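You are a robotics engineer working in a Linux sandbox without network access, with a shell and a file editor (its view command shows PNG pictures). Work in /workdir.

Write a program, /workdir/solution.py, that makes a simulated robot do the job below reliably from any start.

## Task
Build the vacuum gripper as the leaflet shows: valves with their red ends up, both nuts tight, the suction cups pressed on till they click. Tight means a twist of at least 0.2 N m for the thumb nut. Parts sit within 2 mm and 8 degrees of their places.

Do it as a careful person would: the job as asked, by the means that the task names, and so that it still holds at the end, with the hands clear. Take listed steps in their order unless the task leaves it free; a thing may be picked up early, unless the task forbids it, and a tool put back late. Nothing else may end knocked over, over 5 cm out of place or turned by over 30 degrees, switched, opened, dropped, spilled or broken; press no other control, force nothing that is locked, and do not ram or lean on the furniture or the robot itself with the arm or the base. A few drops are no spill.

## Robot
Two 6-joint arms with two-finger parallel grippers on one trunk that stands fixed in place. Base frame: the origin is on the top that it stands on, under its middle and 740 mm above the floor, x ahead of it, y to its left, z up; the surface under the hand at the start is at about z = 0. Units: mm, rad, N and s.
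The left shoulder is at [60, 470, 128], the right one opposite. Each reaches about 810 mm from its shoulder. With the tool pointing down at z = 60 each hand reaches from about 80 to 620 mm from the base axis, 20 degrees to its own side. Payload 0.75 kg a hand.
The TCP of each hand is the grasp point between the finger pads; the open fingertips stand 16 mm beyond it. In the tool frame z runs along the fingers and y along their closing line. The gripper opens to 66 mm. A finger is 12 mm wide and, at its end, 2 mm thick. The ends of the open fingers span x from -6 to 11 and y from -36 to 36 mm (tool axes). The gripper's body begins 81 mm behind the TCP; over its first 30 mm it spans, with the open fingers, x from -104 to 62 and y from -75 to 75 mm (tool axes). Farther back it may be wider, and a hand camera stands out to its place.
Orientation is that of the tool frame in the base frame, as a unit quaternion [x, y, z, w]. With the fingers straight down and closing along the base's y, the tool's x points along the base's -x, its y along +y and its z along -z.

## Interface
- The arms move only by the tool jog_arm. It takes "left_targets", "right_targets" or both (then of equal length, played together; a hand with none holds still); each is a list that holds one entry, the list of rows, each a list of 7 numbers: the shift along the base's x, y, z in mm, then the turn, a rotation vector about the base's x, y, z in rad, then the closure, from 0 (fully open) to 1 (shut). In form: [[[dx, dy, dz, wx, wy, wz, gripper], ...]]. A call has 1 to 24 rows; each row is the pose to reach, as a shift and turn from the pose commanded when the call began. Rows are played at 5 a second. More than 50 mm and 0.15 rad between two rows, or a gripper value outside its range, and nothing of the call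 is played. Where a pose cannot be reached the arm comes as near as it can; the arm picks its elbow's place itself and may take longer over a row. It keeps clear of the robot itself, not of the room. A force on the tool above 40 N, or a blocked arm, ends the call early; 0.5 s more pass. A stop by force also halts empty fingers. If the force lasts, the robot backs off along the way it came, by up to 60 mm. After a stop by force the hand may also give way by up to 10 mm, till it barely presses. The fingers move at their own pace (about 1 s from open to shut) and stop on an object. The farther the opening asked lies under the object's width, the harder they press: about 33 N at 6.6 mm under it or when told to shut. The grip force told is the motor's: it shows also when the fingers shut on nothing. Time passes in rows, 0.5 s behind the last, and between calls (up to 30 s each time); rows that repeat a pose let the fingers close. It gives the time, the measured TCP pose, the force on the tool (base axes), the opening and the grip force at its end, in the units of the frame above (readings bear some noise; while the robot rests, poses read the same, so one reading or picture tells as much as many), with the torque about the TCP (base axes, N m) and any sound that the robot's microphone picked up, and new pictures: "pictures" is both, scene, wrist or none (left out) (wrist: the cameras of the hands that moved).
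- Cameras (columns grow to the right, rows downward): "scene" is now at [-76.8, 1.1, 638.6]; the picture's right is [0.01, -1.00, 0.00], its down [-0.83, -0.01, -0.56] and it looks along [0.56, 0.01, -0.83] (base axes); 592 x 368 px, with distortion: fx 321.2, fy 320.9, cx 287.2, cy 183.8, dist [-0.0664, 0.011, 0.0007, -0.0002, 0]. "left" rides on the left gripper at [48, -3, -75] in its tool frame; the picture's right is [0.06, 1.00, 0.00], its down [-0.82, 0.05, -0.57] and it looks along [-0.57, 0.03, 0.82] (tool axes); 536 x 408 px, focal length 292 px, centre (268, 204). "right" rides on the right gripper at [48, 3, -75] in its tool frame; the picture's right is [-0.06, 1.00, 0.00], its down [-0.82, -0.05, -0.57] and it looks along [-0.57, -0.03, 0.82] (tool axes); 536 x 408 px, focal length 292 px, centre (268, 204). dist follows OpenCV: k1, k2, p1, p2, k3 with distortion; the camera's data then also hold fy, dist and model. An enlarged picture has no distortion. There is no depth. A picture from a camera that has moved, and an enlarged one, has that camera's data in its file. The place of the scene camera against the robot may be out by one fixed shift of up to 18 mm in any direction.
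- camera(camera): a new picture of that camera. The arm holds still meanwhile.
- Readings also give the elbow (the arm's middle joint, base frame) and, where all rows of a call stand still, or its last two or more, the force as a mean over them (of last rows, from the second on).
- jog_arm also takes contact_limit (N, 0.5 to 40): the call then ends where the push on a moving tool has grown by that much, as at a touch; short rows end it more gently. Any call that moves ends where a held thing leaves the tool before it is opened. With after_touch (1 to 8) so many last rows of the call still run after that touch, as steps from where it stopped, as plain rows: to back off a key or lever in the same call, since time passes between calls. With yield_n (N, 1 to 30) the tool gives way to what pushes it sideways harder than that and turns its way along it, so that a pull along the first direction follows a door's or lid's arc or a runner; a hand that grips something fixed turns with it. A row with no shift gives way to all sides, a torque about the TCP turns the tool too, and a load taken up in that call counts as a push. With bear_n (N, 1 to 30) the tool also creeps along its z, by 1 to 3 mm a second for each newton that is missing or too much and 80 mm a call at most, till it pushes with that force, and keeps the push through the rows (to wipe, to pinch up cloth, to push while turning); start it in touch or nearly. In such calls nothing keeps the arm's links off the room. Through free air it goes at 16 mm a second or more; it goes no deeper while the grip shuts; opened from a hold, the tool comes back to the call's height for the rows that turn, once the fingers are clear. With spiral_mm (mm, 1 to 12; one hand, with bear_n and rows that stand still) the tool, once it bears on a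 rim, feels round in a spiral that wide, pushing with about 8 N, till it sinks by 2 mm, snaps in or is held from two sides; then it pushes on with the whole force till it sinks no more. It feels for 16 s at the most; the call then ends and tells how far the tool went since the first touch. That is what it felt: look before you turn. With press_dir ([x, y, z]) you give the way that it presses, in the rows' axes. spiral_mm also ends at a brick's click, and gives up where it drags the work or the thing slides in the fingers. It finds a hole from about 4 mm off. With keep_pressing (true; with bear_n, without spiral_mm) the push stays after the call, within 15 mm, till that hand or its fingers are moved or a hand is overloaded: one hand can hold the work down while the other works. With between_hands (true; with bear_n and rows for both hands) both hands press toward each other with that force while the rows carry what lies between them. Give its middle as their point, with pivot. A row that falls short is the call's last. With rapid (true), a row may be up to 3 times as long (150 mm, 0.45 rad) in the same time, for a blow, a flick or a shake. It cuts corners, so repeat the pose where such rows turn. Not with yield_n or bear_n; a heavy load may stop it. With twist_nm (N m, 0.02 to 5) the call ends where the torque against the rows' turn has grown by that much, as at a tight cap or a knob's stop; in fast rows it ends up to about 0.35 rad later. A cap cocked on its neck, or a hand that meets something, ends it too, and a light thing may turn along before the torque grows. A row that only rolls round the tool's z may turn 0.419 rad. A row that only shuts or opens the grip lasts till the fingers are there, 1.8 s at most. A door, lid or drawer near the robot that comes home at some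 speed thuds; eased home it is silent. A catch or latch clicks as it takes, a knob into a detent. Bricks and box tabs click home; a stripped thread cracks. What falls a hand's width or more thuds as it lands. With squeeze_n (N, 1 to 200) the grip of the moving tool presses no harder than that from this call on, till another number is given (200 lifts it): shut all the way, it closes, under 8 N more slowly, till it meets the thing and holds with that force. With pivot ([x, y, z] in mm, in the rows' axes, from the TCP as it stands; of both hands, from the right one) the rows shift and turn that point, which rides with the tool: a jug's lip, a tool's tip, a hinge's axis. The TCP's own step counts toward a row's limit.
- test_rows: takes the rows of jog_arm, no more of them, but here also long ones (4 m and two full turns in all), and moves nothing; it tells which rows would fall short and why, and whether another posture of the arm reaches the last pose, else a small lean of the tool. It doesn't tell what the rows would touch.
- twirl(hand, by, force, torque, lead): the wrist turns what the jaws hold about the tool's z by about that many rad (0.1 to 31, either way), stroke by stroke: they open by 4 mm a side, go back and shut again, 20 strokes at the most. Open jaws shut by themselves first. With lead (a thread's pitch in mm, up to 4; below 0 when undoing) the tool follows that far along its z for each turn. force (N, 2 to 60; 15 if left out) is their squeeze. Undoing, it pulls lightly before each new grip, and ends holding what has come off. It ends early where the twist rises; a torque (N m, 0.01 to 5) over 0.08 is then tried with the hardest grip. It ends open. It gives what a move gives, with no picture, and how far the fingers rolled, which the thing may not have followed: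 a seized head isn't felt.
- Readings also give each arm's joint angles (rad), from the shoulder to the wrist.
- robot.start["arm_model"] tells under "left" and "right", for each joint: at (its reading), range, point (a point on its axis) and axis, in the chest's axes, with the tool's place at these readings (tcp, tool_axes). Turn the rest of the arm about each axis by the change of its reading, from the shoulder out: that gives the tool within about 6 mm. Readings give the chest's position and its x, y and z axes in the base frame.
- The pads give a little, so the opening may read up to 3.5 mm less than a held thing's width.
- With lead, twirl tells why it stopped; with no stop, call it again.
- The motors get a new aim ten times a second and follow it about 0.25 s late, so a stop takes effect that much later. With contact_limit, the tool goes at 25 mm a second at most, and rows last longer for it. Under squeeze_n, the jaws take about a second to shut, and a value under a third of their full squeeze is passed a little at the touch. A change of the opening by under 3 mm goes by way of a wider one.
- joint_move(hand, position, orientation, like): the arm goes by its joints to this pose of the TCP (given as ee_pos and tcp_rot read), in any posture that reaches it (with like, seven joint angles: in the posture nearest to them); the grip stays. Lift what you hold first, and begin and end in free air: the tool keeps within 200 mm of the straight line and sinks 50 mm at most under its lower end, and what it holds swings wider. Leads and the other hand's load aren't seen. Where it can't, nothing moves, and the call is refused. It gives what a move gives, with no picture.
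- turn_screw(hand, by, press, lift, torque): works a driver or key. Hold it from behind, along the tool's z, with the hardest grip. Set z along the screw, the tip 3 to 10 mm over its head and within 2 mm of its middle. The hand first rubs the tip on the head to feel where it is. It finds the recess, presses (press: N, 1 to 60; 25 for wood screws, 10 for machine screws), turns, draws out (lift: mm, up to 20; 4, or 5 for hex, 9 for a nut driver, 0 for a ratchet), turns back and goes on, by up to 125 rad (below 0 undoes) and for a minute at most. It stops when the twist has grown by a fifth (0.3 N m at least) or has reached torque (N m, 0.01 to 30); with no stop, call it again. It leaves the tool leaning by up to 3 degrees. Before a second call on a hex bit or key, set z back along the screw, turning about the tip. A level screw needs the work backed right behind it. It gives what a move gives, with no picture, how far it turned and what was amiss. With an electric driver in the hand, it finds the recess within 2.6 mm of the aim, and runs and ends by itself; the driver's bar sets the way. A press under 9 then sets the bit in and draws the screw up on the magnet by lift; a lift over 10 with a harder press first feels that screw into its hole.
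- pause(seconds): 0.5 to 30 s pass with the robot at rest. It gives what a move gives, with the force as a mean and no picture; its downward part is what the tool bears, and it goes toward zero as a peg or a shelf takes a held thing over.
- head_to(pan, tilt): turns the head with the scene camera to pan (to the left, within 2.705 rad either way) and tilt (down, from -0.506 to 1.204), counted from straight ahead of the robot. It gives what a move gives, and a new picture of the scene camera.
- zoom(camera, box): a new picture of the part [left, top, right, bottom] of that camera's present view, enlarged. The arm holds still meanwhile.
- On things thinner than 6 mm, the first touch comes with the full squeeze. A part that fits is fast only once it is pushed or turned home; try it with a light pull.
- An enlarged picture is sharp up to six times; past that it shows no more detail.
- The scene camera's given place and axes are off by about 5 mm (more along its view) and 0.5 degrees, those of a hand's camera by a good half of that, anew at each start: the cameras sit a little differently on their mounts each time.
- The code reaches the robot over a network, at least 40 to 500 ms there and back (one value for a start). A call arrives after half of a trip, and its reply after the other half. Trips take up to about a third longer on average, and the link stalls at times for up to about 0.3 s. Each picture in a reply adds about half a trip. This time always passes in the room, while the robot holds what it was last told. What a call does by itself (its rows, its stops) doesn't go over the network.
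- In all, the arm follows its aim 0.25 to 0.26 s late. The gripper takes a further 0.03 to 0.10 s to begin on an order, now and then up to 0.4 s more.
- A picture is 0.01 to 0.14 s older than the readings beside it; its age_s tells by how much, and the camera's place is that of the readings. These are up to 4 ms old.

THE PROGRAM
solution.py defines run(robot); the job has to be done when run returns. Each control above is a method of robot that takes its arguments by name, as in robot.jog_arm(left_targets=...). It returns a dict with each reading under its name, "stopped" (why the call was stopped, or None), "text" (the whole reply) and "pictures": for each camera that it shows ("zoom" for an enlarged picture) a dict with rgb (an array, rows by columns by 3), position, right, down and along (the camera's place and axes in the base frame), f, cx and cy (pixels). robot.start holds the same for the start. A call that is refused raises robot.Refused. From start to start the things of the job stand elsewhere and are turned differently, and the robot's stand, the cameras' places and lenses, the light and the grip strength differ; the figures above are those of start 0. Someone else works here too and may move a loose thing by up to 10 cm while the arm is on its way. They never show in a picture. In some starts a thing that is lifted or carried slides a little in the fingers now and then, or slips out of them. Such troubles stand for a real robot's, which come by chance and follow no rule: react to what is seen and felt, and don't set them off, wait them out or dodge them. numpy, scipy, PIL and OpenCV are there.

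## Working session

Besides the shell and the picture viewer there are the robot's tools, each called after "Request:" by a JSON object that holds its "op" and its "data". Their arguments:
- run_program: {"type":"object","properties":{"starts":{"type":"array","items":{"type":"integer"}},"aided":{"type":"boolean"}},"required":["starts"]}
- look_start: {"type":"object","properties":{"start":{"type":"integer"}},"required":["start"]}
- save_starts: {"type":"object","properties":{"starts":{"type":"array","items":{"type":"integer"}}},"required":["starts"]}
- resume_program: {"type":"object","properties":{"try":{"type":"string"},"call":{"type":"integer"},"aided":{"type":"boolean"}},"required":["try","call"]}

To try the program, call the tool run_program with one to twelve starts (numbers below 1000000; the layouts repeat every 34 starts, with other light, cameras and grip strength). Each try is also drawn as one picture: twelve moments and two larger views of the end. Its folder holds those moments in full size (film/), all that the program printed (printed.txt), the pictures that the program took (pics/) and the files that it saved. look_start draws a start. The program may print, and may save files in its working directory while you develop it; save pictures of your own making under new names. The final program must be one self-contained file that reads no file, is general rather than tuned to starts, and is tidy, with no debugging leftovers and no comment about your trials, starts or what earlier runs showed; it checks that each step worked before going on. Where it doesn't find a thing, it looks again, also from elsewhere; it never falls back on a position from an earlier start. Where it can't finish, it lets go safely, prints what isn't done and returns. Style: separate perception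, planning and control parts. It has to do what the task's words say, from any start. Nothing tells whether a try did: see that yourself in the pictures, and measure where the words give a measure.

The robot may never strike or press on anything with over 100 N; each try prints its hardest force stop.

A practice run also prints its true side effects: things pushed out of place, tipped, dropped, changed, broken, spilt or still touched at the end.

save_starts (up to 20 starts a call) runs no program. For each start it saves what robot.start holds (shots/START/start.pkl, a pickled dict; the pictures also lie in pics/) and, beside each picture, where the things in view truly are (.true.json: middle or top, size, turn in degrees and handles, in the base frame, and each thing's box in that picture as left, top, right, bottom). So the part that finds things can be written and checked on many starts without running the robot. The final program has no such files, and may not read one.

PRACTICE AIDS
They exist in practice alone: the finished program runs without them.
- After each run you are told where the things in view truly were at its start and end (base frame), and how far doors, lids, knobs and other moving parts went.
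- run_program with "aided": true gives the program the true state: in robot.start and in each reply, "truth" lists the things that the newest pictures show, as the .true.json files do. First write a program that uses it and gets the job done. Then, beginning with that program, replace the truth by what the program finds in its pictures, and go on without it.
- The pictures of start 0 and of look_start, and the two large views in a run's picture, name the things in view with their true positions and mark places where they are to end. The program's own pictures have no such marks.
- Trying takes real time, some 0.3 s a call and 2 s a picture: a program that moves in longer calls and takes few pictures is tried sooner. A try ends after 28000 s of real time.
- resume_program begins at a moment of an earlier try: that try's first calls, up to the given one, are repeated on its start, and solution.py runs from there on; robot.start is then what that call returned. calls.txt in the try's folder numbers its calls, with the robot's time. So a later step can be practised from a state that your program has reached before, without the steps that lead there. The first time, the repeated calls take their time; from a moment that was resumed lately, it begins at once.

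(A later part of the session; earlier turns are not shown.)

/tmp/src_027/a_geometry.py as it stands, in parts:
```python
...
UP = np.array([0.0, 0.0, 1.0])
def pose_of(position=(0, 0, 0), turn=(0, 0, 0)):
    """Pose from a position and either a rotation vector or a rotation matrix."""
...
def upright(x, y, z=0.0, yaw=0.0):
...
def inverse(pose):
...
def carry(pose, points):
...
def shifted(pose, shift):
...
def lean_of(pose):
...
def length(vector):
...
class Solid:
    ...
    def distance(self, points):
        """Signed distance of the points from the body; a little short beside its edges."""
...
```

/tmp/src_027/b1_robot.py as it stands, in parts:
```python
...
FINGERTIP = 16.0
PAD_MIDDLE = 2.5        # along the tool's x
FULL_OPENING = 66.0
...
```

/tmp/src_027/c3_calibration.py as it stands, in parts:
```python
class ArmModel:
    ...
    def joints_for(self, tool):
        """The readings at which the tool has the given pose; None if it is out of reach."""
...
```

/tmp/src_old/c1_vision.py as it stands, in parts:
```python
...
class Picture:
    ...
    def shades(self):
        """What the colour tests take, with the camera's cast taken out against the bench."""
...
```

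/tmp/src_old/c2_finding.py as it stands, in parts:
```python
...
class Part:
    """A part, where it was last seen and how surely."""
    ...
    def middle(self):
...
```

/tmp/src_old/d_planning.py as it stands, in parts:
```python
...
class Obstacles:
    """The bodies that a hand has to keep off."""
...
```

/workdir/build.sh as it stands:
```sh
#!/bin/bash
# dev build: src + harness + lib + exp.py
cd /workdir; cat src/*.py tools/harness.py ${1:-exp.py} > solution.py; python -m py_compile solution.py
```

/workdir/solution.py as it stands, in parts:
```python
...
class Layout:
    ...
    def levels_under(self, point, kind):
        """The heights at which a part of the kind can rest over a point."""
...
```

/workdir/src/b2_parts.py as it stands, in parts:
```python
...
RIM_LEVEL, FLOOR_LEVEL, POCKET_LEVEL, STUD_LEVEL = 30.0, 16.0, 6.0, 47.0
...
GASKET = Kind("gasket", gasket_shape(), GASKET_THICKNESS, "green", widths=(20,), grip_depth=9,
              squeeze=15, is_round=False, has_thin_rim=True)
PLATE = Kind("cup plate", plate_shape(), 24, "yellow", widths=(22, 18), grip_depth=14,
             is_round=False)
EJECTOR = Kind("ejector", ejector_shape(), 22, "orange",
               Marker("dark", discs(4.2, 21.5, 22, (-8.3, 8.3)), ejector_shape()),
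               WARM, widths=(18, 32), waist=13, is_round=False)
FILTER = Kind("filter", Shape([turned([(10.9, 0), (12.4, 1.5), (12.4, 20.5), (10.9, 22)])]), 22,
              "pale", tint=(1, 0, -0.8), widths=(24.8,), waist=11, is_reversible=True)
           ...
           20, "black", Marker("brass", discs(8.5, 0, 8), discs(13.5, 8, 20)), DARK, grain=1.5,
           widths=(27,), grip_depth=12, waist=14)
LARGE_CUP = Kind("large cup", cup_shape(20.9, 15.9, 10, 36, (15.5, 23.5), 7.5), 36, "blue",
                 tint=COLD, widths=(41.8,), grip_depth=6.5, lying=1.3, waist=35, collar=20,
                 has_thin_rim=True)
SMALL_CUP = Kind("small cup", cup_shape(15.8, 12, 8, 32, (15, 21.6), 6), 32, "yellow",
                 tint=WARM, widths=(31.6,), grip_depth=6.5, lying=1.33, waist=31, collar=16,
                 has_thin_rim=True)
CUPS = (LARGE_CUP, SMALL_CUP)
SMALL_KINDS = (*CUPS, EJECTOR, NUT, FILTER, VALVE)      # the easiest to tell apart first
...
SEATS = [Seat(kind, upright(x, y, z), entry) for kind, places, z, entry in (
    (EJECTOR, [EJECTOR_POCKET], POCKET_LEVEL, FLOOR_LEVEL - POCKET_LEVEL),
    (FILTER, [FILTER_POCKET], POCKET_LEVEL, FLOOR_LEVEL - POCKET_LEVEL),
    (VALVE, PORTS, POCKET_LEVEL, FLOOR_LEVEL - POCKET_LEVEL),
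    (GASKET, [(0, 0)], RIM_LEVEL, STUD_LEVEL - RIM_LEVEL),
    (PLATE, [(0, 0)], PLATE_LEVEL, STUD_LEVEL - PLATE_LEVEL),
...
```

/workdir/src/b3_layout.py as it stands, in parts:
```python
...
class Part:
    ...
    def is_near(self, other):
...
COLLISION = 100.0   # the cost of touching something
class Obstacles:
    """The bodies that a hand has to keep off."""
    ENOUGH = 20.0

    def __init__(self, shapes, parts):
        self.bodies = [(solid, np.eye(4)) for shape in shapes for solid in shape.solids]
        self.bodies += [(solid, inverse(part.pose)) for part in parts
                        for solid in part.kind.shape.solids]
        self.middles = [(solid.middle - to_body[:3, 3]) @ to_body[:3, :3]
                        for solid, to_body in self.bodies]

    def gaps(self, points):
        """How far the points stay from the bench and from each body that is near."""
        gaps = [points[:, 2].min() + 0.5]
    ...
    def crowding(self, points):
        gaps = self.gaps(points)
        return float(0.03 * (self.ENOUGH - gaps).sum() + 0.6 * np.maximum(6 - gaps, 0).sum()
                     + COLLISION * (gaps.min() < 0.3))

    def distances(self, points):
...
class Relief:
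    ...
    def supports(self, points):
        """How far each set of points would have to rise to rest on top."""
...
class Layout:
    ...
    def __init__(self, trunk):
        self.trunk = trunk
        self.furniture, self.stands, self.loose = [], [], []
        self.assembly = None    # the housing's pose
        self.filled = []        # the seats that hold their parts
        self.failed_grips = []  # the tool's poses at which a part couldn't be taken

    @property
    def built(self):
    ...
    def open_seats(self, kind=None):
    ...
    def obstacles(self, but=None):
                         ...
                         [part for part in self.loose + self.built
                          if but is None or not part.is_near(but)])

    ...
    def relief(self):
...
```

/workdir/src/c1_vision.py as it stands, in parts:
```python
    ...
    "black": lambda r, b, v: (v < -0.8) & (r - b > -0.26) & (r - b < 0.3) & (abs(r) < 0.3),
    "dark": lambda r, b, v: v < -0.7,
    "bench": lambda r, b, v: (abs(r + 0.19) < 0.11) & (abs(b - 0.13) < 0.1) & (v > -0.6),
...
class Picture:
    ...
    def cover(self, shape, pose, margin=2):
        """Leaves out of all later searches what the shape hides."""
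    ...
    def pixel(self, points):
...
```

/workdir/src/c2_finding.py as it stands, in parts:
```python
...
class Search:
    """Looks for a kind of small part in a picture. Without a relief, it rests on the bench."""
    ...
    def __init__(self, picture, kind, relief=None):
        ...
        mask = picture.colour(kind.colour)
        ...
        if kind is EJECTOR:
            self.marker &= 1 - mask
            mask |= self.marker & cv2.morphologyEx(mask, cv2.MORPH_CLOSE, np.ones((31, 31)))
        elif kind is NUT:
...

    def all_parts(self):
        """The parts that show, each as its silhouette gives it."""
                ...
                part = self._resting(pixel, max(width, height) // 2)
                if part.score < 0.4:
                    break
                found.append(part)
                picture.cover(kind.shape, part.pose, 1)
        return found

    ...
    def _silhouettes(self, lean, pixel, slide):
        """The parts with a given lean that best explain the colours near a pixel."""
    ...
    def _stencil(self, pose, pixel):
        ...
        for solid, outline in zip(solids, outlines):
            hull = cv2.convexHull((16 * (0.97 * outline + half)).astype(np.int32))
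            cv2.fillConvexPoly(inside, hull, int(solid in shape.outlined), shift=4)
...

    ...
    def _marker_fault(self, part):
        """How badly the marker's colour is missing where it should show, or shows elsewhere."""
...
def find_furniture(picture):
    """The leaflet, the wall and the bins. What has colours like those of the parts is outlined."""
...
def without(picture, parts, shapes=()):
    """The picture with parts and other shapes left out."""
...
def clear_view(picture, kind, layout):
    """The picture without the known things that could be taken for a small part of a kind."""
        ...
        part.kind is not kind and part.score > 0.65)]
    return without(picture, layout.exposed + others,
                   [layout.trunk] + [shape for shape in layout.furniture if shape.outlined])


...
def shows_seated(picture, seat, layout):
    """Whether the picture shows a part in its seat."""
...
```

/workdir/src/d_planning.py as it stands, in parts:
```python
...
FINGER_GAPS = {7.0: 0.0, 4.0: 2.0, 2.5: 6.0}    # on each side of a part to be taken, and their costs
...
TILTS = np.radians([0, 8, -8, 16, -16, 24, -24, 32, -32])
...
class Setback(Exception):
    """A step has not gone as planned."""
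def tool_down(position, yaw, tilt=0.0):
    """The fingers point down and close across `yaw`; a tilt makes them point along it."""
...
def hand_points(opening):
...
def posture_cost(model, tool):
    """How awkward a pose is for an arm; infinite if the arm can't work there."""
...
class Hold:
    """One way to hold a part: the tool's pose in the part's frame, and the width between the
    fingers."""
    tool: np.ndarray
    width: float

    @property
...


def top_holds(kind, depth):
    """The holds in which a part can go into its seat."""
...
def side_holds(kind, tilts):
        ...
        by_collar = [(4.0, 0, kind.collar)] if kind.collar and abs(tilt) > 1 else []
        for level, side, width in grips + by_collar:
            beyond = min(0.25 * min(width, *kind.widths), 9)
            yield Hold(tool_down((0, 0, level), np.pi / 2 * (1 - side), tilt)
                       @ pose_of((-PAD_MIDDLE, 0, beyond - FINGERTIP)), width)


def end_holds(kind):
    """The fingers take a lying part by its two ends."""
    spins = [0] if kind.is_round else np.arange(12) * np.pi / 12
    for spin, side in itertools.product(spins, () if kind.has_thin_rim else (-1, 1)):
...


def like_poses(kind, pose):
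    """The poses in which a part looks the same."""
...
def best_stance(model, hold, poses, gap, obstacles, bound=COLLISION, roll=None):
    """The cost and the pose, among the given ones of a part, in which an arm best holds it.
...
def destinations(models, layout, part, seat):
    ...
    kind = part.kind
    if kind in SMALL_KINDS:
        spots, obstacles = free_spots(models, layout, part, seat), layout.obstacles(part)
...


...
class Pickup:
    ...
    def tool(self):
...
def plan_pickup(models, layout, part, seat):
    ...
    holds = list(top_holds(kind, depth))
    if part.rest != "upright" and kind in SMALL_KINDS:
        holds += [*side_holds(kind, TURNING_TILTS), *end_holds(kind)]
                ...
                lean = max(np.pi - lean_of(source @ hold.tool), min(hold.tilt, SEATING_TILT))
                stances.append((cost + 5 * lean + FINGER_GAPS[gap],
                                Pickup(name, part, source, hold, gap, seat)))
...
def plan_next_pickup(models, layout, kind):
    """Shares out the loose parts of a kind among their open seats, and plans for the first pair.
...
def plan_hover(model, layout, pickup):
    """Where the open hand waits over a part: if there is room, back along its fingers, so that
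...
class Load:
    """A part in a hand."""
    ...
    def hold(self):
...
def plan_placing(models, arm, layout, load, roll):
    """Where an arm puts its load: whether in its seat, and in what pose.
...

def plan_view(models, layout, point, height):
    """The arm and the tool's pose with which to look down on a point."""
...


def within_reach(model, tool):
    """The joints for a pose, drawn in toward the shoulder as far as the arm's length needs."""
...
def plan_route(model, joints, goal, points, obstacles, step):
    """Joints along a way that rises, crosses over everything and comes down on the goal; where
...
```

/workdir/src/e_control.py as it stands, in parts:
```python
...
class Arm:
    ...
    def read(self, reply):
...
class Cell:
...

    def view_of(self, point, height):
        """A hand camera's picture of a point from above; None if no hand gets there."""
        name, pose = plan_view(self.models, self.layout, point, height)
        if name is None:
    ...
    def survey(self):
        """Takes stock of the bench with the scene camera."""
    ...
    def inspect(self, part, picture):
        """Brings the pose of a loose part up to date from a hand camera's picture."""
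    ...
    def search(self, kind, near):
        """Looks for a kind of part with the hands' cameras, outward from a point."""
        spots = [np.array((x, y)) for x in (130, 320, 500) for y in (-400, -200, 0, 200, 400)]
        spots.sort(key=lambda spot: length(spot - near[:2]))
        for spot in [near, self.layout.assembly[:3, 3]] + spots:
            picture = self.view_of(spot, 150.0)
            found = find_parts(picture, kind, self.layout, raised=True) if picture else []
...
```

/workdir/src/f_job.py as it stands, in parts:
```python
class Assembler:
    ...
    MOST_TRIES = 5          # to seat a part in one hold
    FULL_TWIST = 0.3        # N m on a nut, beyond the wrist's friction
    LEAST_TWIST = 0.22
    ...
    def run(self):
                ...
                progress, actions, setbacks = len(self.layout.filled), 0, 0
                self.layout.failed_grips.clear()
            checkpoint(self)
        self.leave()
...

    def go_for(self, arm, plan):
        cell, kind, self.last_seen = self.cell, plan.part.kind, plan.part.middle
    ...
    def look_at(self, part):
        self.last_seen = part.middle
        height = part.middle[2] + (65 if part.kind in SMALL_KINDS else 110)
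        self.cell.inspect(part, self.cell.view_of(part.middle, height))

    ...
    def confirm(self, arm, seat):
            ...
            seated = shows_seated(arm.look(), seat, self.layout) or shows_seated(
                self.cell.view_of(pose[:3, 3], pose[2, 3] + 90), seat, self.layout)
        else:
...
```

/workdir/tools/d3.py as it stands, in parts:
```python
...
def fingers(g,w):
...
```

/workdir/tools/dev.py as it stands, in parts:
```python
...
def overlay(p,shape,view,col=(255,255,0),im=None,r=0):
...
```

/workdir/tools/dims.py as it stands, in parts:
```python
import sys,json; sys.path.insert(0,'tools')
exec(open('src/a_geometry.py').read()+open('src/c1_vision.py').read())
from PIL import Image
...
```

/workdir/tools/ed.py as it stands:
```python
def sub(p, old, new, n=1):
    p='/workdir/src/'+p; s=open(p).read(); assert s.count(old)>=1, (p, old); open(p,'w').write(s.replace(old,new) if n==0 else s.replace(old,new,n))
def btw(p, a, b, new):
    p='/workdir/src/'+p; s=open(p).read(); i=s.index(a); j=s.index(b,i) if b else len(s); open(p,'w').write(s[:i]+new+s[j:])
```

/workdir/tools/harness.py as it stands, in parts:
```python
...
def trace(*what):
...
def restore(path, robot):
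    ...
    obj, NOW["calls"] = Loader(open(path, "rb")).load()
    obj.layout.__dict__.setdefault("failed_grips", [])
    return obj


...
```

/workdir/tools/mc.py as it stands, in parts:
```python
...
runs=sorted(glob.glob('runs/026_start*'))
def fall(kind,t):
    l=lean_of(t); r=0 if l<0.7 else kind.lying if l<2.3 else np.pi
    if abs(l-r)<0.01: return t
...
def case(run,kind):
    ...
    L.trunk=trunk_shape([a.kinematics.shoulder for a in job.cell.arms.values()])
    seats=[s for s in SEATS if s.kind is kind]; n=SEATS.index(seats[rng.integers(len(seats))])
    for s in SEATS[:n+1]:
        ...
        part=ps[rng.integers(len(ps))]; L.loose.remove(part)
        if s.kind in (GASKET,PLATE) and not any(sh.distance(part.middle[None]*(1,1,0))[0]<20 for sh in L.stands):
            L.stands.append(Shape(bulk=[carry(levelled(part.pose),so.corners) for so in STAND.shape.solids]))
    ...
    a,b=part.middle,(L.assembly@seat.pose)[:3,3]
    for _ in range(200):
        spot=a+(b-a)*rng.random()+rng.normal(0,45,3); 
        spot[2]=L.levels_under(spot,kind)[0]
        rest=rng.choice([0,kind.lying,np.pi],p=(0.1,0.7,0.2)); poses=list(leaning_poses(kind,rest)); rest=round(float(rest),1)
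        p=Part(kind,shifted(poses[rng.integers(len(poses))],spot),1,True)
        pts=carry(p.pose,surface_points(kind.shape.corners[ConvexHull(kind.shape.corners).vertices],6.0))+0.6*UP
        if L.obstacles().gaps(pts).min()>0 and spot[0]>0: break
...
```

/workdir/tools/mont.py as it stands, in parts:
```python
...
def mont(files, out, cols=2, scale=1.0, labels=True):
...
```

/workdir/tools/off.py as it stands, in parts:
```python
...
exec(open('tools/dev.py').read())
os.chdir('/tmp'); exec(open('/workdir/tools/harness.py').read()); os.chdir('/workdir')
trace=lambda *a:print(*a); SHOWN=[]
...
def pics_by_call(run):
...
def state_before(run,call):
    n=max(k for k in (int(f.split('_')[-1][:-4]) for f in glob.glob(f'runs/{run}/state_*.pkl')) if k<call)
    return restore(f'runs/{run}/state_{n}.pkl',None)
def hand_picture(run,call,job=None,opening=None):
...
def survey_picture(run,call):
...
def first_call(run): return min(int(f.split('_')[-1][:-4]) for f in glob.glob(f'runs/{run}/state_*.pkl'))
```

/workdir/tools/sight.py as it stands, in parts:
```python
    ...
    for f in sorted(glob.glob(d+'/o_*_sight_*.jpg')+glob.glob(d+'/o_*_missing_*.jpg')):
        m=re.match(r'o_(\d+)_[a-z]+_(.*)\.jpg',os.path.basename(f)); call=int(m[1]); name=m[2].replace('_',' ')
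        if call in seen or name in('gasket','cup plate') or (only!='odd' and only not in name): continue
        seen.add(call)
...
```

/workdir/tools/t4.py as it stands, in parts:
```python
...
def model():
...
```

```bash
cd /workdir && cat > /tmp/t8.py <<'E'
exec(open('/workdir/tools/off.py').read())
ims=[]
for run,call,kind,xy in (('027_start0',33,EJECTOR,(472,147)),('027_start10',33,EJECTOR,(431,395)),('027_start7',33,EJECTOR,(427,353)),('027_start11',33,SMALL_CUP,(548,-230)),('027_start4',34,LARGE_CUP,(430,-350)),('026_start15',34,SMALL_CUP,(109,-376)),('026_start2',33,FILTER,(341,120))):
    job,p=survey_picture(run,call); s=Search(p,kind); px=p.pixel(np.array((*xy,14.)))
    print(run,kind.name,[[(round(q.score,2),round(s._marker_fault(q),2)) for q in s._silhouettes(l,px,10)[:1]] for l in kind.rests])
    m=px.astype(int); h=24; sl=np.s_[m[1]-h:m[1]+h,m[0]-h:m[0]+h]
    a=p.rgb[sl]; b=np.dstack([s.mask*200,(s.marker if s.marker is not None else s.mask*0)*250,p.covered*200])[sl]
    q=s._silhouettes(0,px,10)[0]; c=overlay(p,kind.shape,p.view_of(q.pose))[sl]
    ims.append(cv2.resize(np.vstack([a,b,c]),None,fx=5,fy=5,interpolation=cv2.INTER_NEAREST))
    if kind is EJECTOR:
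        v=p.shades[2][sl]; i=np.unravel_index(v.argmin(),v.shape); print('  darkest',[round(float(x[sl][i]),2) for x in p.shades])
mont(ims,'v/a.png',7,1.0)
E
python /tmp/t8.py
```

```text
027_start0 ejector [[(0.66, 0.17)], [(0.75, 0.07)], [(0.78, 0.07)]]
  darkest [0.26, -0.1, -1.06]
027_start10 ejector [[(0.52, 0.25)], [(0.77, 0.0)], [(0.78, 0.0)]]
  darkest [0.37, -0.29, -1.06]
027_start7 ejector [[(0.69, 0.18)], [(0.83, 0.07)], [(0.8, 0.07)]]
  darkest [0.26, -0.15, -1.26]
027_start11 small cup [[(0.76, 0.0)], [(0.85, 0.0)], [(0.77, 0.0)]]
027_start4 large cup [[(0.96, 0.0)], [(0.94, 0.0)], [(0.78, 0.0)]]
026_start15 small cup [[(0.96, 0.0)], [(0.94, 0.0)], [(0.83, 0.0)]]
026_start2 filter [[(0.74, 0.0)], [(0.82, 0.0)]]
```

View /workdir/v/a.png

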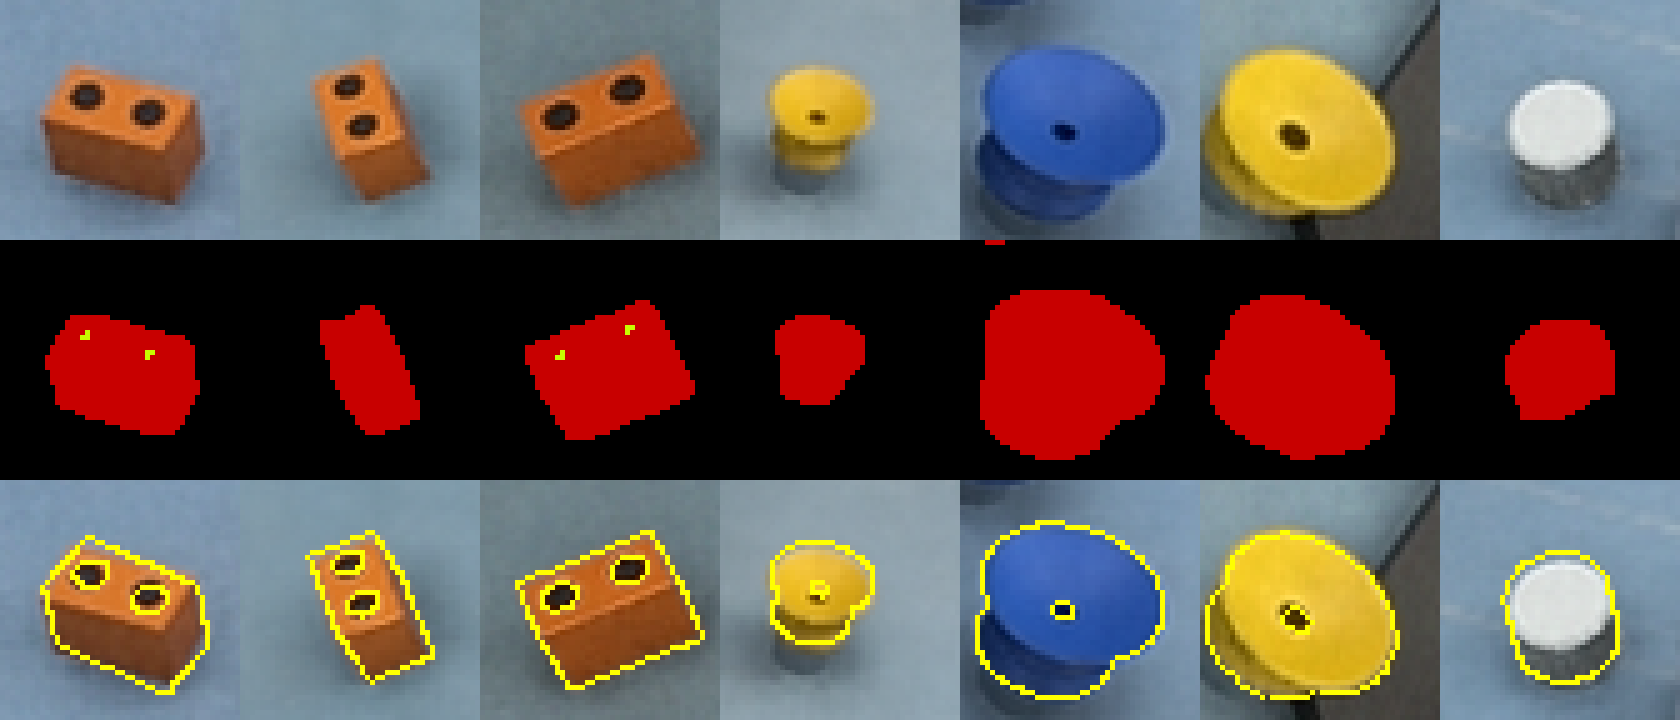

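```bash
cd /workdir && cat > /tmp/e1.py <<'E'
exec(open('/workdir/tools/ed.py').read())
sub('c1_vision.py','"dark": lambda r, b, v: v < -0.7,','"dark": lambda r, b, v: (v < -0.55) & (r - b < 1.0),')
sub('c2_finding.py','''            self.marker &= 1 - mask
''','')
sub('c2_finding.py','''            hull = cv2.convexHull((16 * (0.97 * outline + half)).astype(np.int32))''','''            hull = cv2.convexHull((16 * ((0.99 - 1 / half) * outline + half)).astype(np.int32))''')
E
python /tmp/e1.py; python /tmp/t8.py; cat > /tmp/t9.py <<'E'
exec(open('/workdir/tools/off.py').read())
for run,call,kind in (('027_start4',34,LARGE_CUP),('026_start15',34,SMALL_CUP)):
    job,p=survey_picture(run,call); L=job.layout; L.furniture=find_furniture(p); L.loose=[q for q in L.loose if q.kind in (GASKET,PLATE)]
    for q in Search(without(clear_view(p,kind,L),L.large_parts),kind).all_parts(): print(run,q.middle.round(),round(57*lean_of(q.pose)),round(q.score,2))
E
python /tmp/t9.py
```

```text
027_start0 ejector [[(0.76, 0.12)], [(0.68, 0.17)], [(0.66, 0.22)]]
  darkest [0.26, -0.1, -1.06]
027_start10 ejector [[(0.67, 0.15)], [(0.61, 0.2)], [(0.65, 0.17)]]
  darkest [0.37, -0.29, -1.06]
027_start7 ejector [[(0.8, 0.11)], [(0.77, 0.16)], [(0.76, 0.14)]]
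  darkest [0.26, -0.15, -1.26]
027_start11 small cup [[(0.81, 0.0)], [(0.86, 0.0)], [(0.78, 0.0)]]
027_start4 large cup [[(0.97, 0.0)], [(0.94, 0.0)], [(0.78, 0.0)]]
026_start15 small cup [[(0.96, 0.0)], [(0.95, 0.0)], [(0.83, 0.0)]]
026_start2 filter [[(0.77, 0.0)], [(0.84, 0.0)]]
027_start4 [ 483. -338.   18.] 0 0.98
027_start4 [ 457. -352.   18.] 179 0.43
027_start4 [ 430. -348.   18.] 179 0.79
027_start4 [ 221. -142.   18.] 0 0.98
027_start4 [ 137. -260.   18.] 0 0.98
026_start15 [ 464. -131.   16.] 0 0.89
026_start15 [ 109. -376.   16.] 179 0.87
```

```bash
cd /workdir && cat > /tmp/e1.py <<'E'
exec(open('/workdir/tools/ed.py').read())
sub('c2_finding.py','''                if part.score < 0.4:
                    break
                found.append(part)
                picture.cover(kind.shape, part.pose, 1)''','''                if part.score > 0.4:
                    found.append(part)
                if part.score < 0.55:
                    break
                picture.cover(kind.shape, part.pose, 1)''')
sub('c2_finding.py','''    return without(picture, layout.exposed + others,
                   [layout.trunk] + [shape for shape in layout.furniture if shape.outlined])''','''    shapes = [shape for shape in layout.furniture if shape.outlined]
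    return without(picture, layout.exposed + others,
                   shapes if kind in (*CUPS, EJECTOR) else shapes + [layout.trunk])''')
E
python /tmp/e1.py; cat > /tmp/t10.py <<'E'
exec(open('/workdir/tools/off.py').read())
OUT=[]; trace=lambda *a:OUT.append(a)
def go(c,arm,goal,tag):
    OUT.clear(); pts=hand_points(66); t=time.time()
    try:
        path=plan_route(arm.model,arm.joints,goal,pts,c.layout.obstacles(),40.0); arm.joints=path[-1]
        ob=c.layout.obstacles(); room=min(ob.gaps(carry(arm.model.tool(j),pts)).min() for j in path)
        if OUT or room<3: print('  ',tag,arm.name,len(path),'room %.0f'%room,np.array(OUT[0][1:]).round() if OUT else '', '%.1fs'%(time.time()-t))
    except Setback as e: print('  ',tag,arm.name,e,OUT)
done=set()
for d in sorted(glob.glob('runs/027_start*'))+sorted(glob.glob('runs/026_start*')):
    run=d[5:]
    if run[4:] in done: continue
    done.add(run[4:])
    job,p=survey_picture(run,first_call(run)); c=job.cell; L=job.layout; print(run)
    L.furniture=find_furniture(p); loose=L.loose; L.loose=[]; stands=L.stands; L.stands=[]
    middle=carry(L.assembly,(0,0,RIM_LEVEL))
    for arm in c.arms.values():
        out=middle-arm.kinematics.shoulder; j0=arm.joints; park=arm.tool
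        for k,(yaw,tilt,dist) in enumerate(c.CALIBRATION_VIEWS):
            go(c,arm,tool_down(middle,np.arctan2(out[1],out[0])+yaw,tilt)@pose_of((0,0,-dist)),'cal%d'%k)
        go(c,arm,park,'park')
    c.overview=lambda:p; c.survey()
    if run.endswith('start11'): L.loose=[q for q in L.loose if q.kind is not EJECTOR]+[Part(EJECTOR,upright(630,302,0,np.radians(-158)))]
    for s in SEATS:
        plan=plan_next_pickup(c.models,L,s.kind)
        if plan is None: print('   NO PLAN',s.kind.name,[q.middle.round() for q in L.loose if q.kind is s.kind]); L.filled.append(L.open_seats(s.kind)[0]); continue
        arm=c.arms[plan.arm]; go(c,arm,plan_hover(arm.model,L,plan),'hover '+s.kind.name); arm.joints=arm.model.joints_for(plan.tool)
        L.loose.remove(plan.part)
        ld=Load(plan.part,plan.seat,plan.tool,inverse(plan.hold.tool),plan.hold.width,plan.hold.width)
        to,t=plan_placing(c.models,plan.arm,L,ld,arm.joints[5])
        if not to: print('   bench',s.kind.name,plan.part.middle.round(),plan.part.rest)
        go(c,arm,shifted(t@plan.hold.tool,(s.entry+13)*UP),'seat '+s.kind.name); L.filled.append(plan.seat)
E
timeout 570 python /tmp/t10.py 2>&1 | cut -c1-150 | tail -100
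```

```text
027_start0
027_start1
   bench thumb nut [452. -36.  10.] upright
027_start10
027_start11
   NO PLAN ejector [array([630., 302.,  11.])]
   seat small cup right 32 room 7 [12. 12.] 0.4s
027_start12
027_start17
   bench ejector [398.  69.   9.] lying
   bench thumb nut [437.   0.  10.] upright
027_start18
   bench thumb nut [488.  87.  10.] upright
027_start19
027_start3
027_start4
   bench thumb nut [488. -61.  10.] upright
027_start7
   bench thumb nut [485. -17.  10.] upright
027_start9
026_start13
026_start14
   bench ejector [455. 480.   9.] lying
026_start15
   bench thumb nut [468.  26.  10.] upright
026_start16
026_start2
026_start5
026_start6
   bench thumb nut [491.  26.  10.] upright
```

```bash
cd /workdir && cat > /tmp/t11.py <<'E'
exec(open('/workdir/tools/off.py').read())
run='027_start11'
job,p=survey_picture(run,first_call(run)); c=job.cell; L=job.layout; L.furniture=find_furniture(p)
print(L.furniture[1].solids[0].corners.round().tolist())
part=Part(EJECTOR,upright(630,302,0,np.radians(-152))); m=c.models['left']; ob=L.obstacles(part); print(m.kinematics.limits.round(2).tolist())
easel=L.furniture[1].solids[0]
for hold in top_holds(EJECTOR,10):
  for k,src in enumerate(like_poses(EJECTOR,part.pose)):
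    t=src@hold.tool; j=m.joints_for(t)
    if j is None: continue
    pts=carry(t,hand_points(hold.width+14)); d=easel.distance(pts); i=d.argmin()
    print(hold.width,k,round(57.3*hold.tilt),'z',t[:3,2].round(2),'cost %.1f %.1f'%(posture_cost(m,t),posture_cost(m,shifted(t,30*UP))),j.round(2),'gap %.0f'%d.min(),hand_points(hold.width+14)[i].round(),'other %.0f'%ob.gaps(pts).min())
E
python /tmp/t11.py
```

```text
[[499.0, -163.0, 0.0], [502.0, -163.0, -2.0], [510.0, 270.0, -2.0], [507.0, 270.0, 0.0], [645.0, -166.0, 262.0], [649.0, -166.0, 260.0], [657.0, 267.0, 260.0], [653.0, 267.0, 262.0], [695.0, -166.0, 0.0], [699.0, -167.0, 0.0], [707.0, 266.0, 0.0], [703.0, 266.0, 0.0]]
[[-3.05, 3.05], [-1.82, 1.22], [0.03, 3.11], [-3.05, 3.05], [-1.83, 2.2], [-3.05, 3.05]]
18 0 0 z [ 0.  0. -1.] cost inf inf [-0.28  1.14  0.34 -0.02  1.7   0.82] gap -39 [ -68.  -25. -100.] other -39
18 1 0 z [ 0.  0. -1.] cost inf inf [-0.27  1.08  0.46 -0.02  1.64 -2.32] gap -26 [  62.   17. -111.] other -26
32 0 0 z [ 0.  0. -1.] cost inf inf [-0.28  1.08  0.46 -0.02  1.64  2.39] gap -51 [-38.  75. -81.] other -51
32 1 0 z [ 0.  0. -1.] cost inf inf [-0.27  1.14  0.34 -0.02  1.7  -0.75] gap -41 [ 28. -75. -81.] other -41
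18 0 8 z [ 0.07 -0.12 -0.99] cost 1.5 1.8 [-0.24  0.94  0.74 -0.12  1.41  0.87] gap -39 [-85. -25. -81.] other -39
32 1 8 z [ 0.12  0.07 -0.99] cost 1.5 1.7 [-0.3   0.94  0.74  0.09  1.41 -0.8 ] gap -50 [ 28. -75. -81.] other -50
18 1 8 z [ 0.07 -0.12 -0.99] cost 1.5 1.8 [-0.23  0.92  0.78 -0.12  1.39 -2.26] gap -15 [ 62.  17. -72.] other -15
32 0 8 z [ 0.12  0.07 -0.99] cost 1.5 1.8 [-0.31  0.92  0.78  0.09  1.39  2.33] gap -53 [-34.  73. -71.] other -53
18 0 16 z [ 0.13 -0.24 -0.96] cost 0.6 0.9 [-0.2   0.84  0.94 -0.24  1.22  0.96] gap -35 [-104.  -25.  -81.] other -35
32 1 16 z [ 0.24  0.13 -0.96] cost 0.5 0.8 [-0.34  0.84  0.95  0.21  1.22 -0.89] gap -52 [ 28. -75. -81.] other -52
18 1 16 z [ 0.13 -0.24 -0.96] cost 0.6 0.9 [-0.19  0.83  0.97 -0.25  1.21 -2.17] gap -4 [ 62.  17. -72.] other -4
32 0 16 z [ 0.24  0.13 -0.96] cost 0.6 0.8 [-0.35  0.82  0.98  0.21  1.2   2.24] gap -56 [-32.  73. -66.] other -56
18 0 24 z [ 0.19 -0.36 -0.91] cost 0.4 0.3 [-0.16  0.77  1.1  -0.4   1.07  1.09] gap -33 [-122.  -25. -100.] other -33
32 1 24 z [ 0.36  0.19 -0.91] cost 0.3 0.3 [-0.38  0.77  1.11  0.36  1.06 -1.02] gap -55 [ 23. -73. -71.] other -55
18 1 24 z [ 0.19 -0.36 -0.91] cost 0.5 0.5 [-0.15  0.77  1.12 -0.4   1.06 -2.04] gap 7 [ 22.  66. -45.] other -13
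32 0 24 z [ 0.36  0.19 -0.91] cost 0.5 0.5 [-0.39  0.76  1.13  0.37  1.05  2.11] gap -58 [-31.  73. -60.] other -58
18 0 32 z [ 0.25 -0.47 -0.85] cost 0.5 0.5 [-0.12  0.73  1.22 -0.59  0.96  1.26] gap -22 [-140.  -25. -100.] other -22
32 1 32 z [ 0.47  0.25 -0.85] cost 0.5 0.4 [-0.42  0.73  1.24  0.55  0.94 -1.19] gap -57 [ 23. -73. -66.] other -57
18 1 32 z [ 0.25 -0.47 -0.85] cost 0.6 0.6 [-0.11  0.73  1.24 -0.59  0.95 -1.87] gap 15 [ 22.  66. -45.] other -23
32 0 32 z [ 0.47  0.25 -0.85] cost 0.6 0.6 [-0.43  0.72  1.25  0.56  0.94  1.93] gap -60 [-29.  73. -55.] other -60
```

```bash
cd /workdir && cat > /tmp/e1.py <<'E'
exec(open('/workdir/tools/ed.py').read())
sub('d_planning.py','''    if part.rest != "upright" and kind in SMALL_KINDS:''','''    if kind in SMALL_KINDS:''')
s=open('/workdir/tools/mc.py').read()
s=s.replace("any(sh.distance(part.middle[None]*(1,1,0))[0]<20 for sh in L.stands)","any(so.distance(part.middle[None]*(1,1,0))[0]<20 for sh in L.stands for so in sh.solids)")
s=s.replace("        spot[2]=L.levels_under(spot,kind)[0]\n","        spot[2]=0\n")
s=s.replace("        pts=carry(p.pose,surf","        p.pose=shifted(p.pose,UP*R.supports(carry(p.pose,kind.shape.skin)))\n        if p.foot>1 and R.supports(p.middle[None]*(1,1,0))<p.foot-1: continue\n        pts=carry(p.pose,surf")
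s=s.replace("    for _ in range(200):","    R=L.relief()\n    for _ in range(200):")
s=s.replace("    seats=[s for","    if run not in FURN: FURN[run]=find_furniture(survey_picture(run[5:],first_call(run[5:]))[1])\n    L.furniture=FURN[run]\n    seats=[s for")
s=s.replace("def fall(","FURN={}\ndef fall(")
open('/workdir/tools/mc.py','w').write(s)
E
python /tmp/e1.py; sed -i "s#^for d in sorted(glob.glob('runs/027_start\*'))+sorted(glob.glob('runs/026_start\*')):#for d in sorted(glob.glob(sys.argv[1])):#" /tmp/t10.py; (timeout 550 python tools/mc.py 1 90 > /tmp/mc.txt 2>&1 &); time python /tmp/t10.py 'runs/027_start11' | cut -c1-150; sleep 300; cut -c1-200 /tmp/mc.txt
```

```text
027_start11
   NO PLAN ejector [array([630., 302.,  11.])]
   seat small cup right 32 room 7 [12. 12.] 0.4s
10 thumb nut 3.1 [351.0, -256.0, 0.0] [] NONE [351.0, -256.0, 10.0]
15 thumb nut 3.1 [347.0, 40.0, 0.0] [] NONE [347.0, 40.0, 10.0]
14 thumb nut 3.1 [448.0, 192.0, 0.0] [] NONE [448.0, 192.0, 10.0]
14 thumb nut 3.1 [351.0, -78.0, 0.0] [] NONE [351.0, -78.0, 10.0]
9 thumb nut 3.1 [82.0, -175.0, 0.0] [] NONE [82.0, -175.0, 10.0]
[(('NONE', 0), 5), (('ok', 1), 21), (('ok', 2), 37), (('ok', 3), 20)] 269
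real	0m25.687s
user	0m25.251s
sys	0m0.138s
```

```bash
cd /workdir && cat > /tmp/e1.py <<'E'
exec(open('/workdir/tools/ed.py').read())
btw('d_planning.py','''        for level, side, width in grips + by_collar:''','def end_holds','''        for level, side, width in grips + by_collar:
            tool = tool_down((0, 0, level), np.pi / 2 * (1 - side), tilt)
            beyond = min(0.25 * min(width, *kind.widths), 9)
            yield Hold(tool @ pose_of((-PAD_MIDDLE, 0, beyond - FINGERTIP)), width)
            if beyond > 4:
                yield Hold(tool @ pose_of((-PAD_MIDDLE, 0, 3 - FINGERTIP)), width, 2.5)


''')
sub('d_planning.py','''    """One way to hold a part: the tool's pose in the part's frame, and the width between the
    fingers."""
    tool: np.ndarray
    width: float
''','''    """One way to hold a part: the tool's pose in the part's frame, the width between the
    fingers, and a cost if they hold it less surely."""
    tool: np.ndarray
    width: float
    cost: float = 0.0
''')
sub('d_planning.py','stances.append((cost + 5 * lean + FINGER_GAPS[gap],','stances.append((cost + hold.cost + 5 * lean + FINGER_GAPS[gap],')
sub('b2_parts.py','grip_depth=12, waist=14','grip_depth=12, waist=13')
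E
python /tmp/e1.py; sed -i 's/for hold in top_holds(EJECTOR,10):/for hold in [h for h in side_holds(EJECTOR,TURNING_TILTS[:4]) if h.width==18 and h.cost==0]:/; s/-152/-158/' /tmp/t11.py; cat >> /tmp/t11.py <<'E'
    for k,so in enumerate(s for sh in L.furniture for s in sh.solids):
        d=so.distance(pts)
        if d.min()<5: print('      body',k,so.middle.round(),round(d.min()),hand_points(hold.width+14)[d.argmin()].round())
E
python /tmp/t11.py | tail -n +3
```

```text
18 0 40 z [ 0.24 -0.6  -0.77] cost 0.6 0.6 [-0.07  0.76  1.25 -0.81  0.98  1.55] gap -7 [-140.  -25. -100.] other -7
      body 0 [586.  52. 130.] 0 [-140.  -25. -100.]
      body 1 [619.  51.  87.] -7 [-140.  -25. -100.]
18 1 40 z [ 0.24 -0.6  -0.77] cost 0.6 0.6 [-0.06  0.76  1.26 -0.81  0.97 -1.58] gap 21 [ 8. 18. 16.] other -28
      body 3 [654. 520.  38.] -28 [-104.  -25. -111.]
18 0 47 z [ 0.27 -0.68 -0.68] cost 0.8 0.7 [-0.04  0.76  1.31 -0.99  0.96  1.72] gap 10 [-140.  -25. -100.] other -1
      body 3 [654. 520.  38.] -1 [  45.   32. -124.]
18 1 47 z [ 0.27 -0.68 -0.68] cost 0.7 0.7 [-0.03  0.77  1.32 -1.    0.96 -1.4 ] gap 21 [ 8. 18. 16.] other -31
      body 3 [654. 520.  38.] -31 [-101.  -25. -146.]
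```

```bash
cd /workdir && cat > /tmp/e1.py <<'E'
exec(open('/workdir/tools/ed.py').read())
sub('b3_layout.py','''    """The bodies that a hand has to keep off."""
    ENOUGH = 20.0

    def __init__(self, shapes, parts):
''','''    """The bodies that a hand has to keep off, or may graze by `leeway`."""
    ENOUGH = 20.0

    def __init__(self, shapes, parts, leeway=0.0):
        self.leeway = leeway
''')
sub('b3_layout.py','+ COLLISION * (gaps.min() < 0.3))','+ COLLISION * (gaps[0] < 0.3 or gaps.min() < 0.3 - self.leeway))')
sub('b3_layout.py','if but is None or not part.is_near(but)])','if but is None or not part.is_near(but)], self.leeway)')
sub('b3_layout.py','''couldn't be taken
''','''couldn't be taken
        self.leeway = 0.0       # granted to the hands where a part is hemmed in
''')
sub('f_job.py','''        if plan is None:
            unsure = [part for part in parts if not part.seen_closely]
            if unsure:
                return self.look_at(unsure[0])
            layout.failed_grips.clear()
            raise Setback(f"no hand can take the {kind.name} where it is")
        try:''','''        if plan is None:
            return self.reconsider(parts)
        try:''')
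sub('f_job.py','''    def go_for(''','''    def reconsider(self, parts):
        """For parts that no hand can take: a closer look, then less room for the hand."""
        unsure = [part for part in parts if not part.seen_closely]
        if unsure:
            self.look_at(unsure[0])
        elif self.layout.leeway < self.MOST_LEEWAY:
            self.layout.leeway += self.MOST_LEEWAY / 2
            trace("LEEWAY", self.layout.leeway)
        else:
            self.layout.failed_grips.clear()
            raise Setback(f"no hand can take the {parts[0].kind.name} where it is")

    def go_for(''')
sub('f_job.py','''    FULL_TWIST = 0.3 ''','''    MOST_LEEWAY = 6.0
    FULL_TWIST = 0.3 ''')
sub('f_job.py','''                self.layout.failed_grips.clear()
            checkpoint''','''                self.layout.failed_grips, self.layout.leeway = [], 0.0
            checkpoint''')
s=open('/workdir/tools/harness.py').read()
s=s.replace('''    obj.layout.__dict__.setdefault("failed_grips", [])
''','''    obj.layout.__dict__.setdefault("failed_grips", [])
    obj.layout.__dict__.setdefault("leeway", 0.0)
''')
open('/workdir/tools/harness.py','w').write(s)
E
python /tmp/e1.py; cat > /tmp/t12.py <<'E'
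exec(open('/workdir/tools/off.py').read())
run='027_start11'
job,p=survey_picture(run,first_call(run)); c=job.cell; L=job.layout; c.overview=lambda:p; c.survey()
part=Part(EJECTOR,upright(630,302,0,np.radians(-158))); L.loose=[q for q in L.loose if q.kind is not EJECTOR]+[part]
print('view',plan_view(c.models,L,part.middle,76)[0])
for lw in (0,3,6):
    L.leeway=lw; t=time.time(); plan=plan_next_pickup(c.models,L,EJECTOR); print(lw,plan and (round(57.3*plan.hold.tilt),plan.gap,plan.hold.cost),round(time.time()-t,1))
    if plan:
        arm=c.arms[plan.arm]; h=plan_hover(arm.model,L,plan); print((h-plan.tool)[:3,3]); pts=hand_points(66); ob=L.obstacles()
        path=plan_route(arm.model,arm.joints,h,pts,ob,40); print([int(ob.gaps(carry(arm.model.tool(j),pts)).min()) for j in path])
        L.loose.remove(part); ld=Load(plan.part,plan.seat,plan.tool,inverse(plan.hold.tool),18,18); j=arm.model.joints_for(plan.tool)
        to,t=plan_placing(c.models,plan.arm,L,ld,j[5]); print(to,t[:3,3],lean_of(t)); pts=hand_points(18); ob=L.obstacles()
        path=plan_route(arm.model,j,shifted(t@plan.hold.tool,25*UP),pts,ob,40); print([int(ob.gaps(carry(arm.model.tool(j),pts)).min()) for j in path]); break
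E
(timeout 550 python tools/mc.py 1 90 > /tmp/mc.txt 2>&1 &); python /tmp/t12.py | cut -c1-200; sleep 330; cut -c1-200 /tmp/mc.txt
```

```text
   stand [75.62 94.89] [ 231.02 -176.62    0.04] 45 255
survey gas98 cup96 lar97 lar97 lar97 lar97 sma95 sma81 thu89 thu75 fil91 val88 val87 val85 val84 val84 val84 1 4
view None
0 None 2.3
3 (47, 7.0, 0.0) 0.3
[ 0.  0. 40.]
[20, 20, 20, 20, 20, 20, 20, 20, 20, 20, 20, 20, 20, 20, 20, 20, 20, 20, 17, 16, 15, 15, 15, 15]
False [465. 400.   0.] 0.0
[15, 20, 20, 20, 20, 20, 20, 20, 20, 20, 20, 20, 20]
```

```bash
cd /workdir && cat > /tmp/e1.py <<'E'
exec(open('/workdir/tools/ed.py').read())
btw('d_planning.py','def plan_view(','def within_reach','''def plan_view(models, layout, point, distance):
    """The arm and the tool's pose with which to look at a point ahead of the fingers, from as
    near above as will do."""
    best, obstacles = (COLLISION, None, None), layout.obstacles()
    screens = Obstacles([layout.trunk] + layout.furniture, [])
    for tilt, farther in itertools.product(TILTS[TILTS >= 0], (1.0, 1.7)):
        hold = Hold(tool_down((0, 0, 0), 0, tilt) @ pose_of(np.array((0.3, 0, -1)) * farther * distance),
                    FULL_OPENING, 5 * tilt + 4 * (farther - 1))
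        for name, model in models.items():
            sight = np.linspace(0.1, 1, 10)[:, None] * (hold.tool @ model.mount)[:3, 3]
            poses = [pose for pose in (upright(*point, k * np.pi / 6) for k in range(12))
                     if screens.distances(carry(pose, sight)).min() > 0]
            cost, pose = best_stance(model, hold, poses, 0, obstacles, best[0] - hold.cost)
            if pose is not None:
                best = (cost + hold.cost, name, pose @ hold.tool)
    return best[1:]


''')
sub('e_control.py','''    def view_of(self, point, height):
        """A hand camera's picture of a point from above; None if no hand gets there."""
        name, pose = plan_view(self.models, self.layout, point, height)''','''    def view_of(self, point, distance):
        """A hand camera's picture of a point; None if no hand gets there."""
        name, pose = plan_view(self.models, self.layout, point, distance)''')
sub('e_control.py','''        spots = [np.array((x, y)) for x in (130, 320, 500) for y in (-400, -200, 0, 200, 400)]
        spots.sort(key=lambda spot: length(spot - near[:2]))
        for spot in [near, self.layout.assembly[:3, 3]] + spots:
            picture = self.view_of(spot, 150.0)''','''        spots = [(x, y, 0) for x in (130, 320, 480) for y in (-400, -200, 0, 200, 400)]
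        spots += [(610, y, 0) for y in (-330, 330)]
        spots.sort(key=lambda spot: length(spot - near))
        for spot in [near * (1, 1, 0), self.layout.assembly[:3, 3]] + spots:
            picture = self.view_of(spot, 150.0)''')
sub('f_job.py','''        height = part.middle[2] + (65 if part.kind in SMALL_KINDS else 110)
        self.cell.inspect(part, self.cell.view_of(part.middle, height))''','''        picture = self.cell.view_of(part.middle, 65 if part.kind in SMALL_KINDS else 110)
        self.cell.inspect(part, picture)''')
sub('f_job.py','self.cell.view_of(pose[:3, 3], pose[2, 3] + 90)','self.cell.view_of(pose[:3, 3], 90)')
E
python /tmp/e1.py; python /tmp/t12.py | sed -n 3p; cat /tmp/mc.txt | cut -c1-200; cat > /tmp/t13.py <<'E'
exec(open('/workdir/tools/off.py').read())
import re,collections
OUT=[]; trace=lambda *a:OUT.append(a); st=collections.defaultdict(list)
for d in sorted(glob.glob('runs/027_start*')):
    run=os.path.basename(d); P=pics_by_call(run)
    for f in sorted(glob.glob(d+'/o_*_seated_*.jpg')):
        m=re.match(r'o_(\d+)_[a-z]+_(.*)\.jpg',os.path.basename(f)); call=int(m[1]); name=m[2].replace('_',' ')
        if name in('gasket','cup plate'): continue
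        try: after=restore(d+'/state_%d.pkl'%min(k for k in (int(f.split('_')[-1][:-4]) for f in glob.glob(d+'/state_*.pkl')) if k>=call),None)
        except ValueError: continue
        L=after.layout; kind=next(k for k in SMALL_KINDS if k.name==name)
        job,arm,p=hand_picture(run,call,opening=kind.widths[0]+8)
        seat=min((s for s in SEATS if s.kind is kind),key=lambda s:length(((L.assembly@s.pose)[:3,3]-arm.tool[:3,3])[:2]))
        was=seat in L.filled
        if was: L.filled.remove(seat)
        OUT.clear(); ok=shows_seated(p,seat,L); o=OUT[-1]; SHOWN.clear()
        if ok and was: st[name].append((o[2]/o[3],o[2],*abs(o[1][:5])))
        else: print(run,call,name,was,ok,o[1:])
for k,v in st.items(): v=np.array(v); print(k,len(v),'min',v.min(0)[:2],'med',np.median(v,0),'max',v.max(0)[2:])
E
python /tmp/t13.py | cut -c1-200
```

```text
view left
[(('ok', 1), 21), (('ok', 2), 37), (('ok', 3), 25)] 350
027_start12 154 valve False False (array([ 0.72,  1.54,  0.1 , -0.2 ,  0.11,  0.  ]), 19, 71)
027_start12 156 valve False False (array([ 0.24,  1.18,  0.45, -0.12, -0.  , -0.02]), 9, 64)
ejector 10 min [  0.91 129.  ] med [  0.96 149.5    0.84   0.6    1.39   0.5    0.3 ] max [1.92 1.6  1.79 1.16 1.06]
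filter 10 min [ 0.85 57.  ] med [ 0.95 63.5   0.52  0.52  1.03  0.04  0.06] max [1.44 1.08 2.05 0.18 0.34]
valve 59 min [ 0.72 47.  ] med [ 0.86 56.    0.56  0.37  0.83  0.07  0.07] max [1.98 2.2  1.4  0.25 0.34]
thumb nut 16 min [ 0.96 99.  ] med [  1.   103.     1.12   0.87   0.34   0.05   0.06] max [2.3  2.26 1.11 0.15 0.22]
large cup 27 min [  0.9 137. ] med [  0.99 146.     0.51   0.32   0.51   0.21   0.15] max [1.8  0.95 2.33 0.67 0.45]
small cup 11 min [  0.89 103.  ] med [  0.98 112.     0.42   0.67   0.73   0.43   0.14] max [1.26 1.9  1.06 0.78 0.34]
```

```bash
cd /workdir
rm -rf /tmp/src_029; cp -r src /tmp/src_029; ./build.sh tools/exp_drop.py
```

```text
(no output)
```

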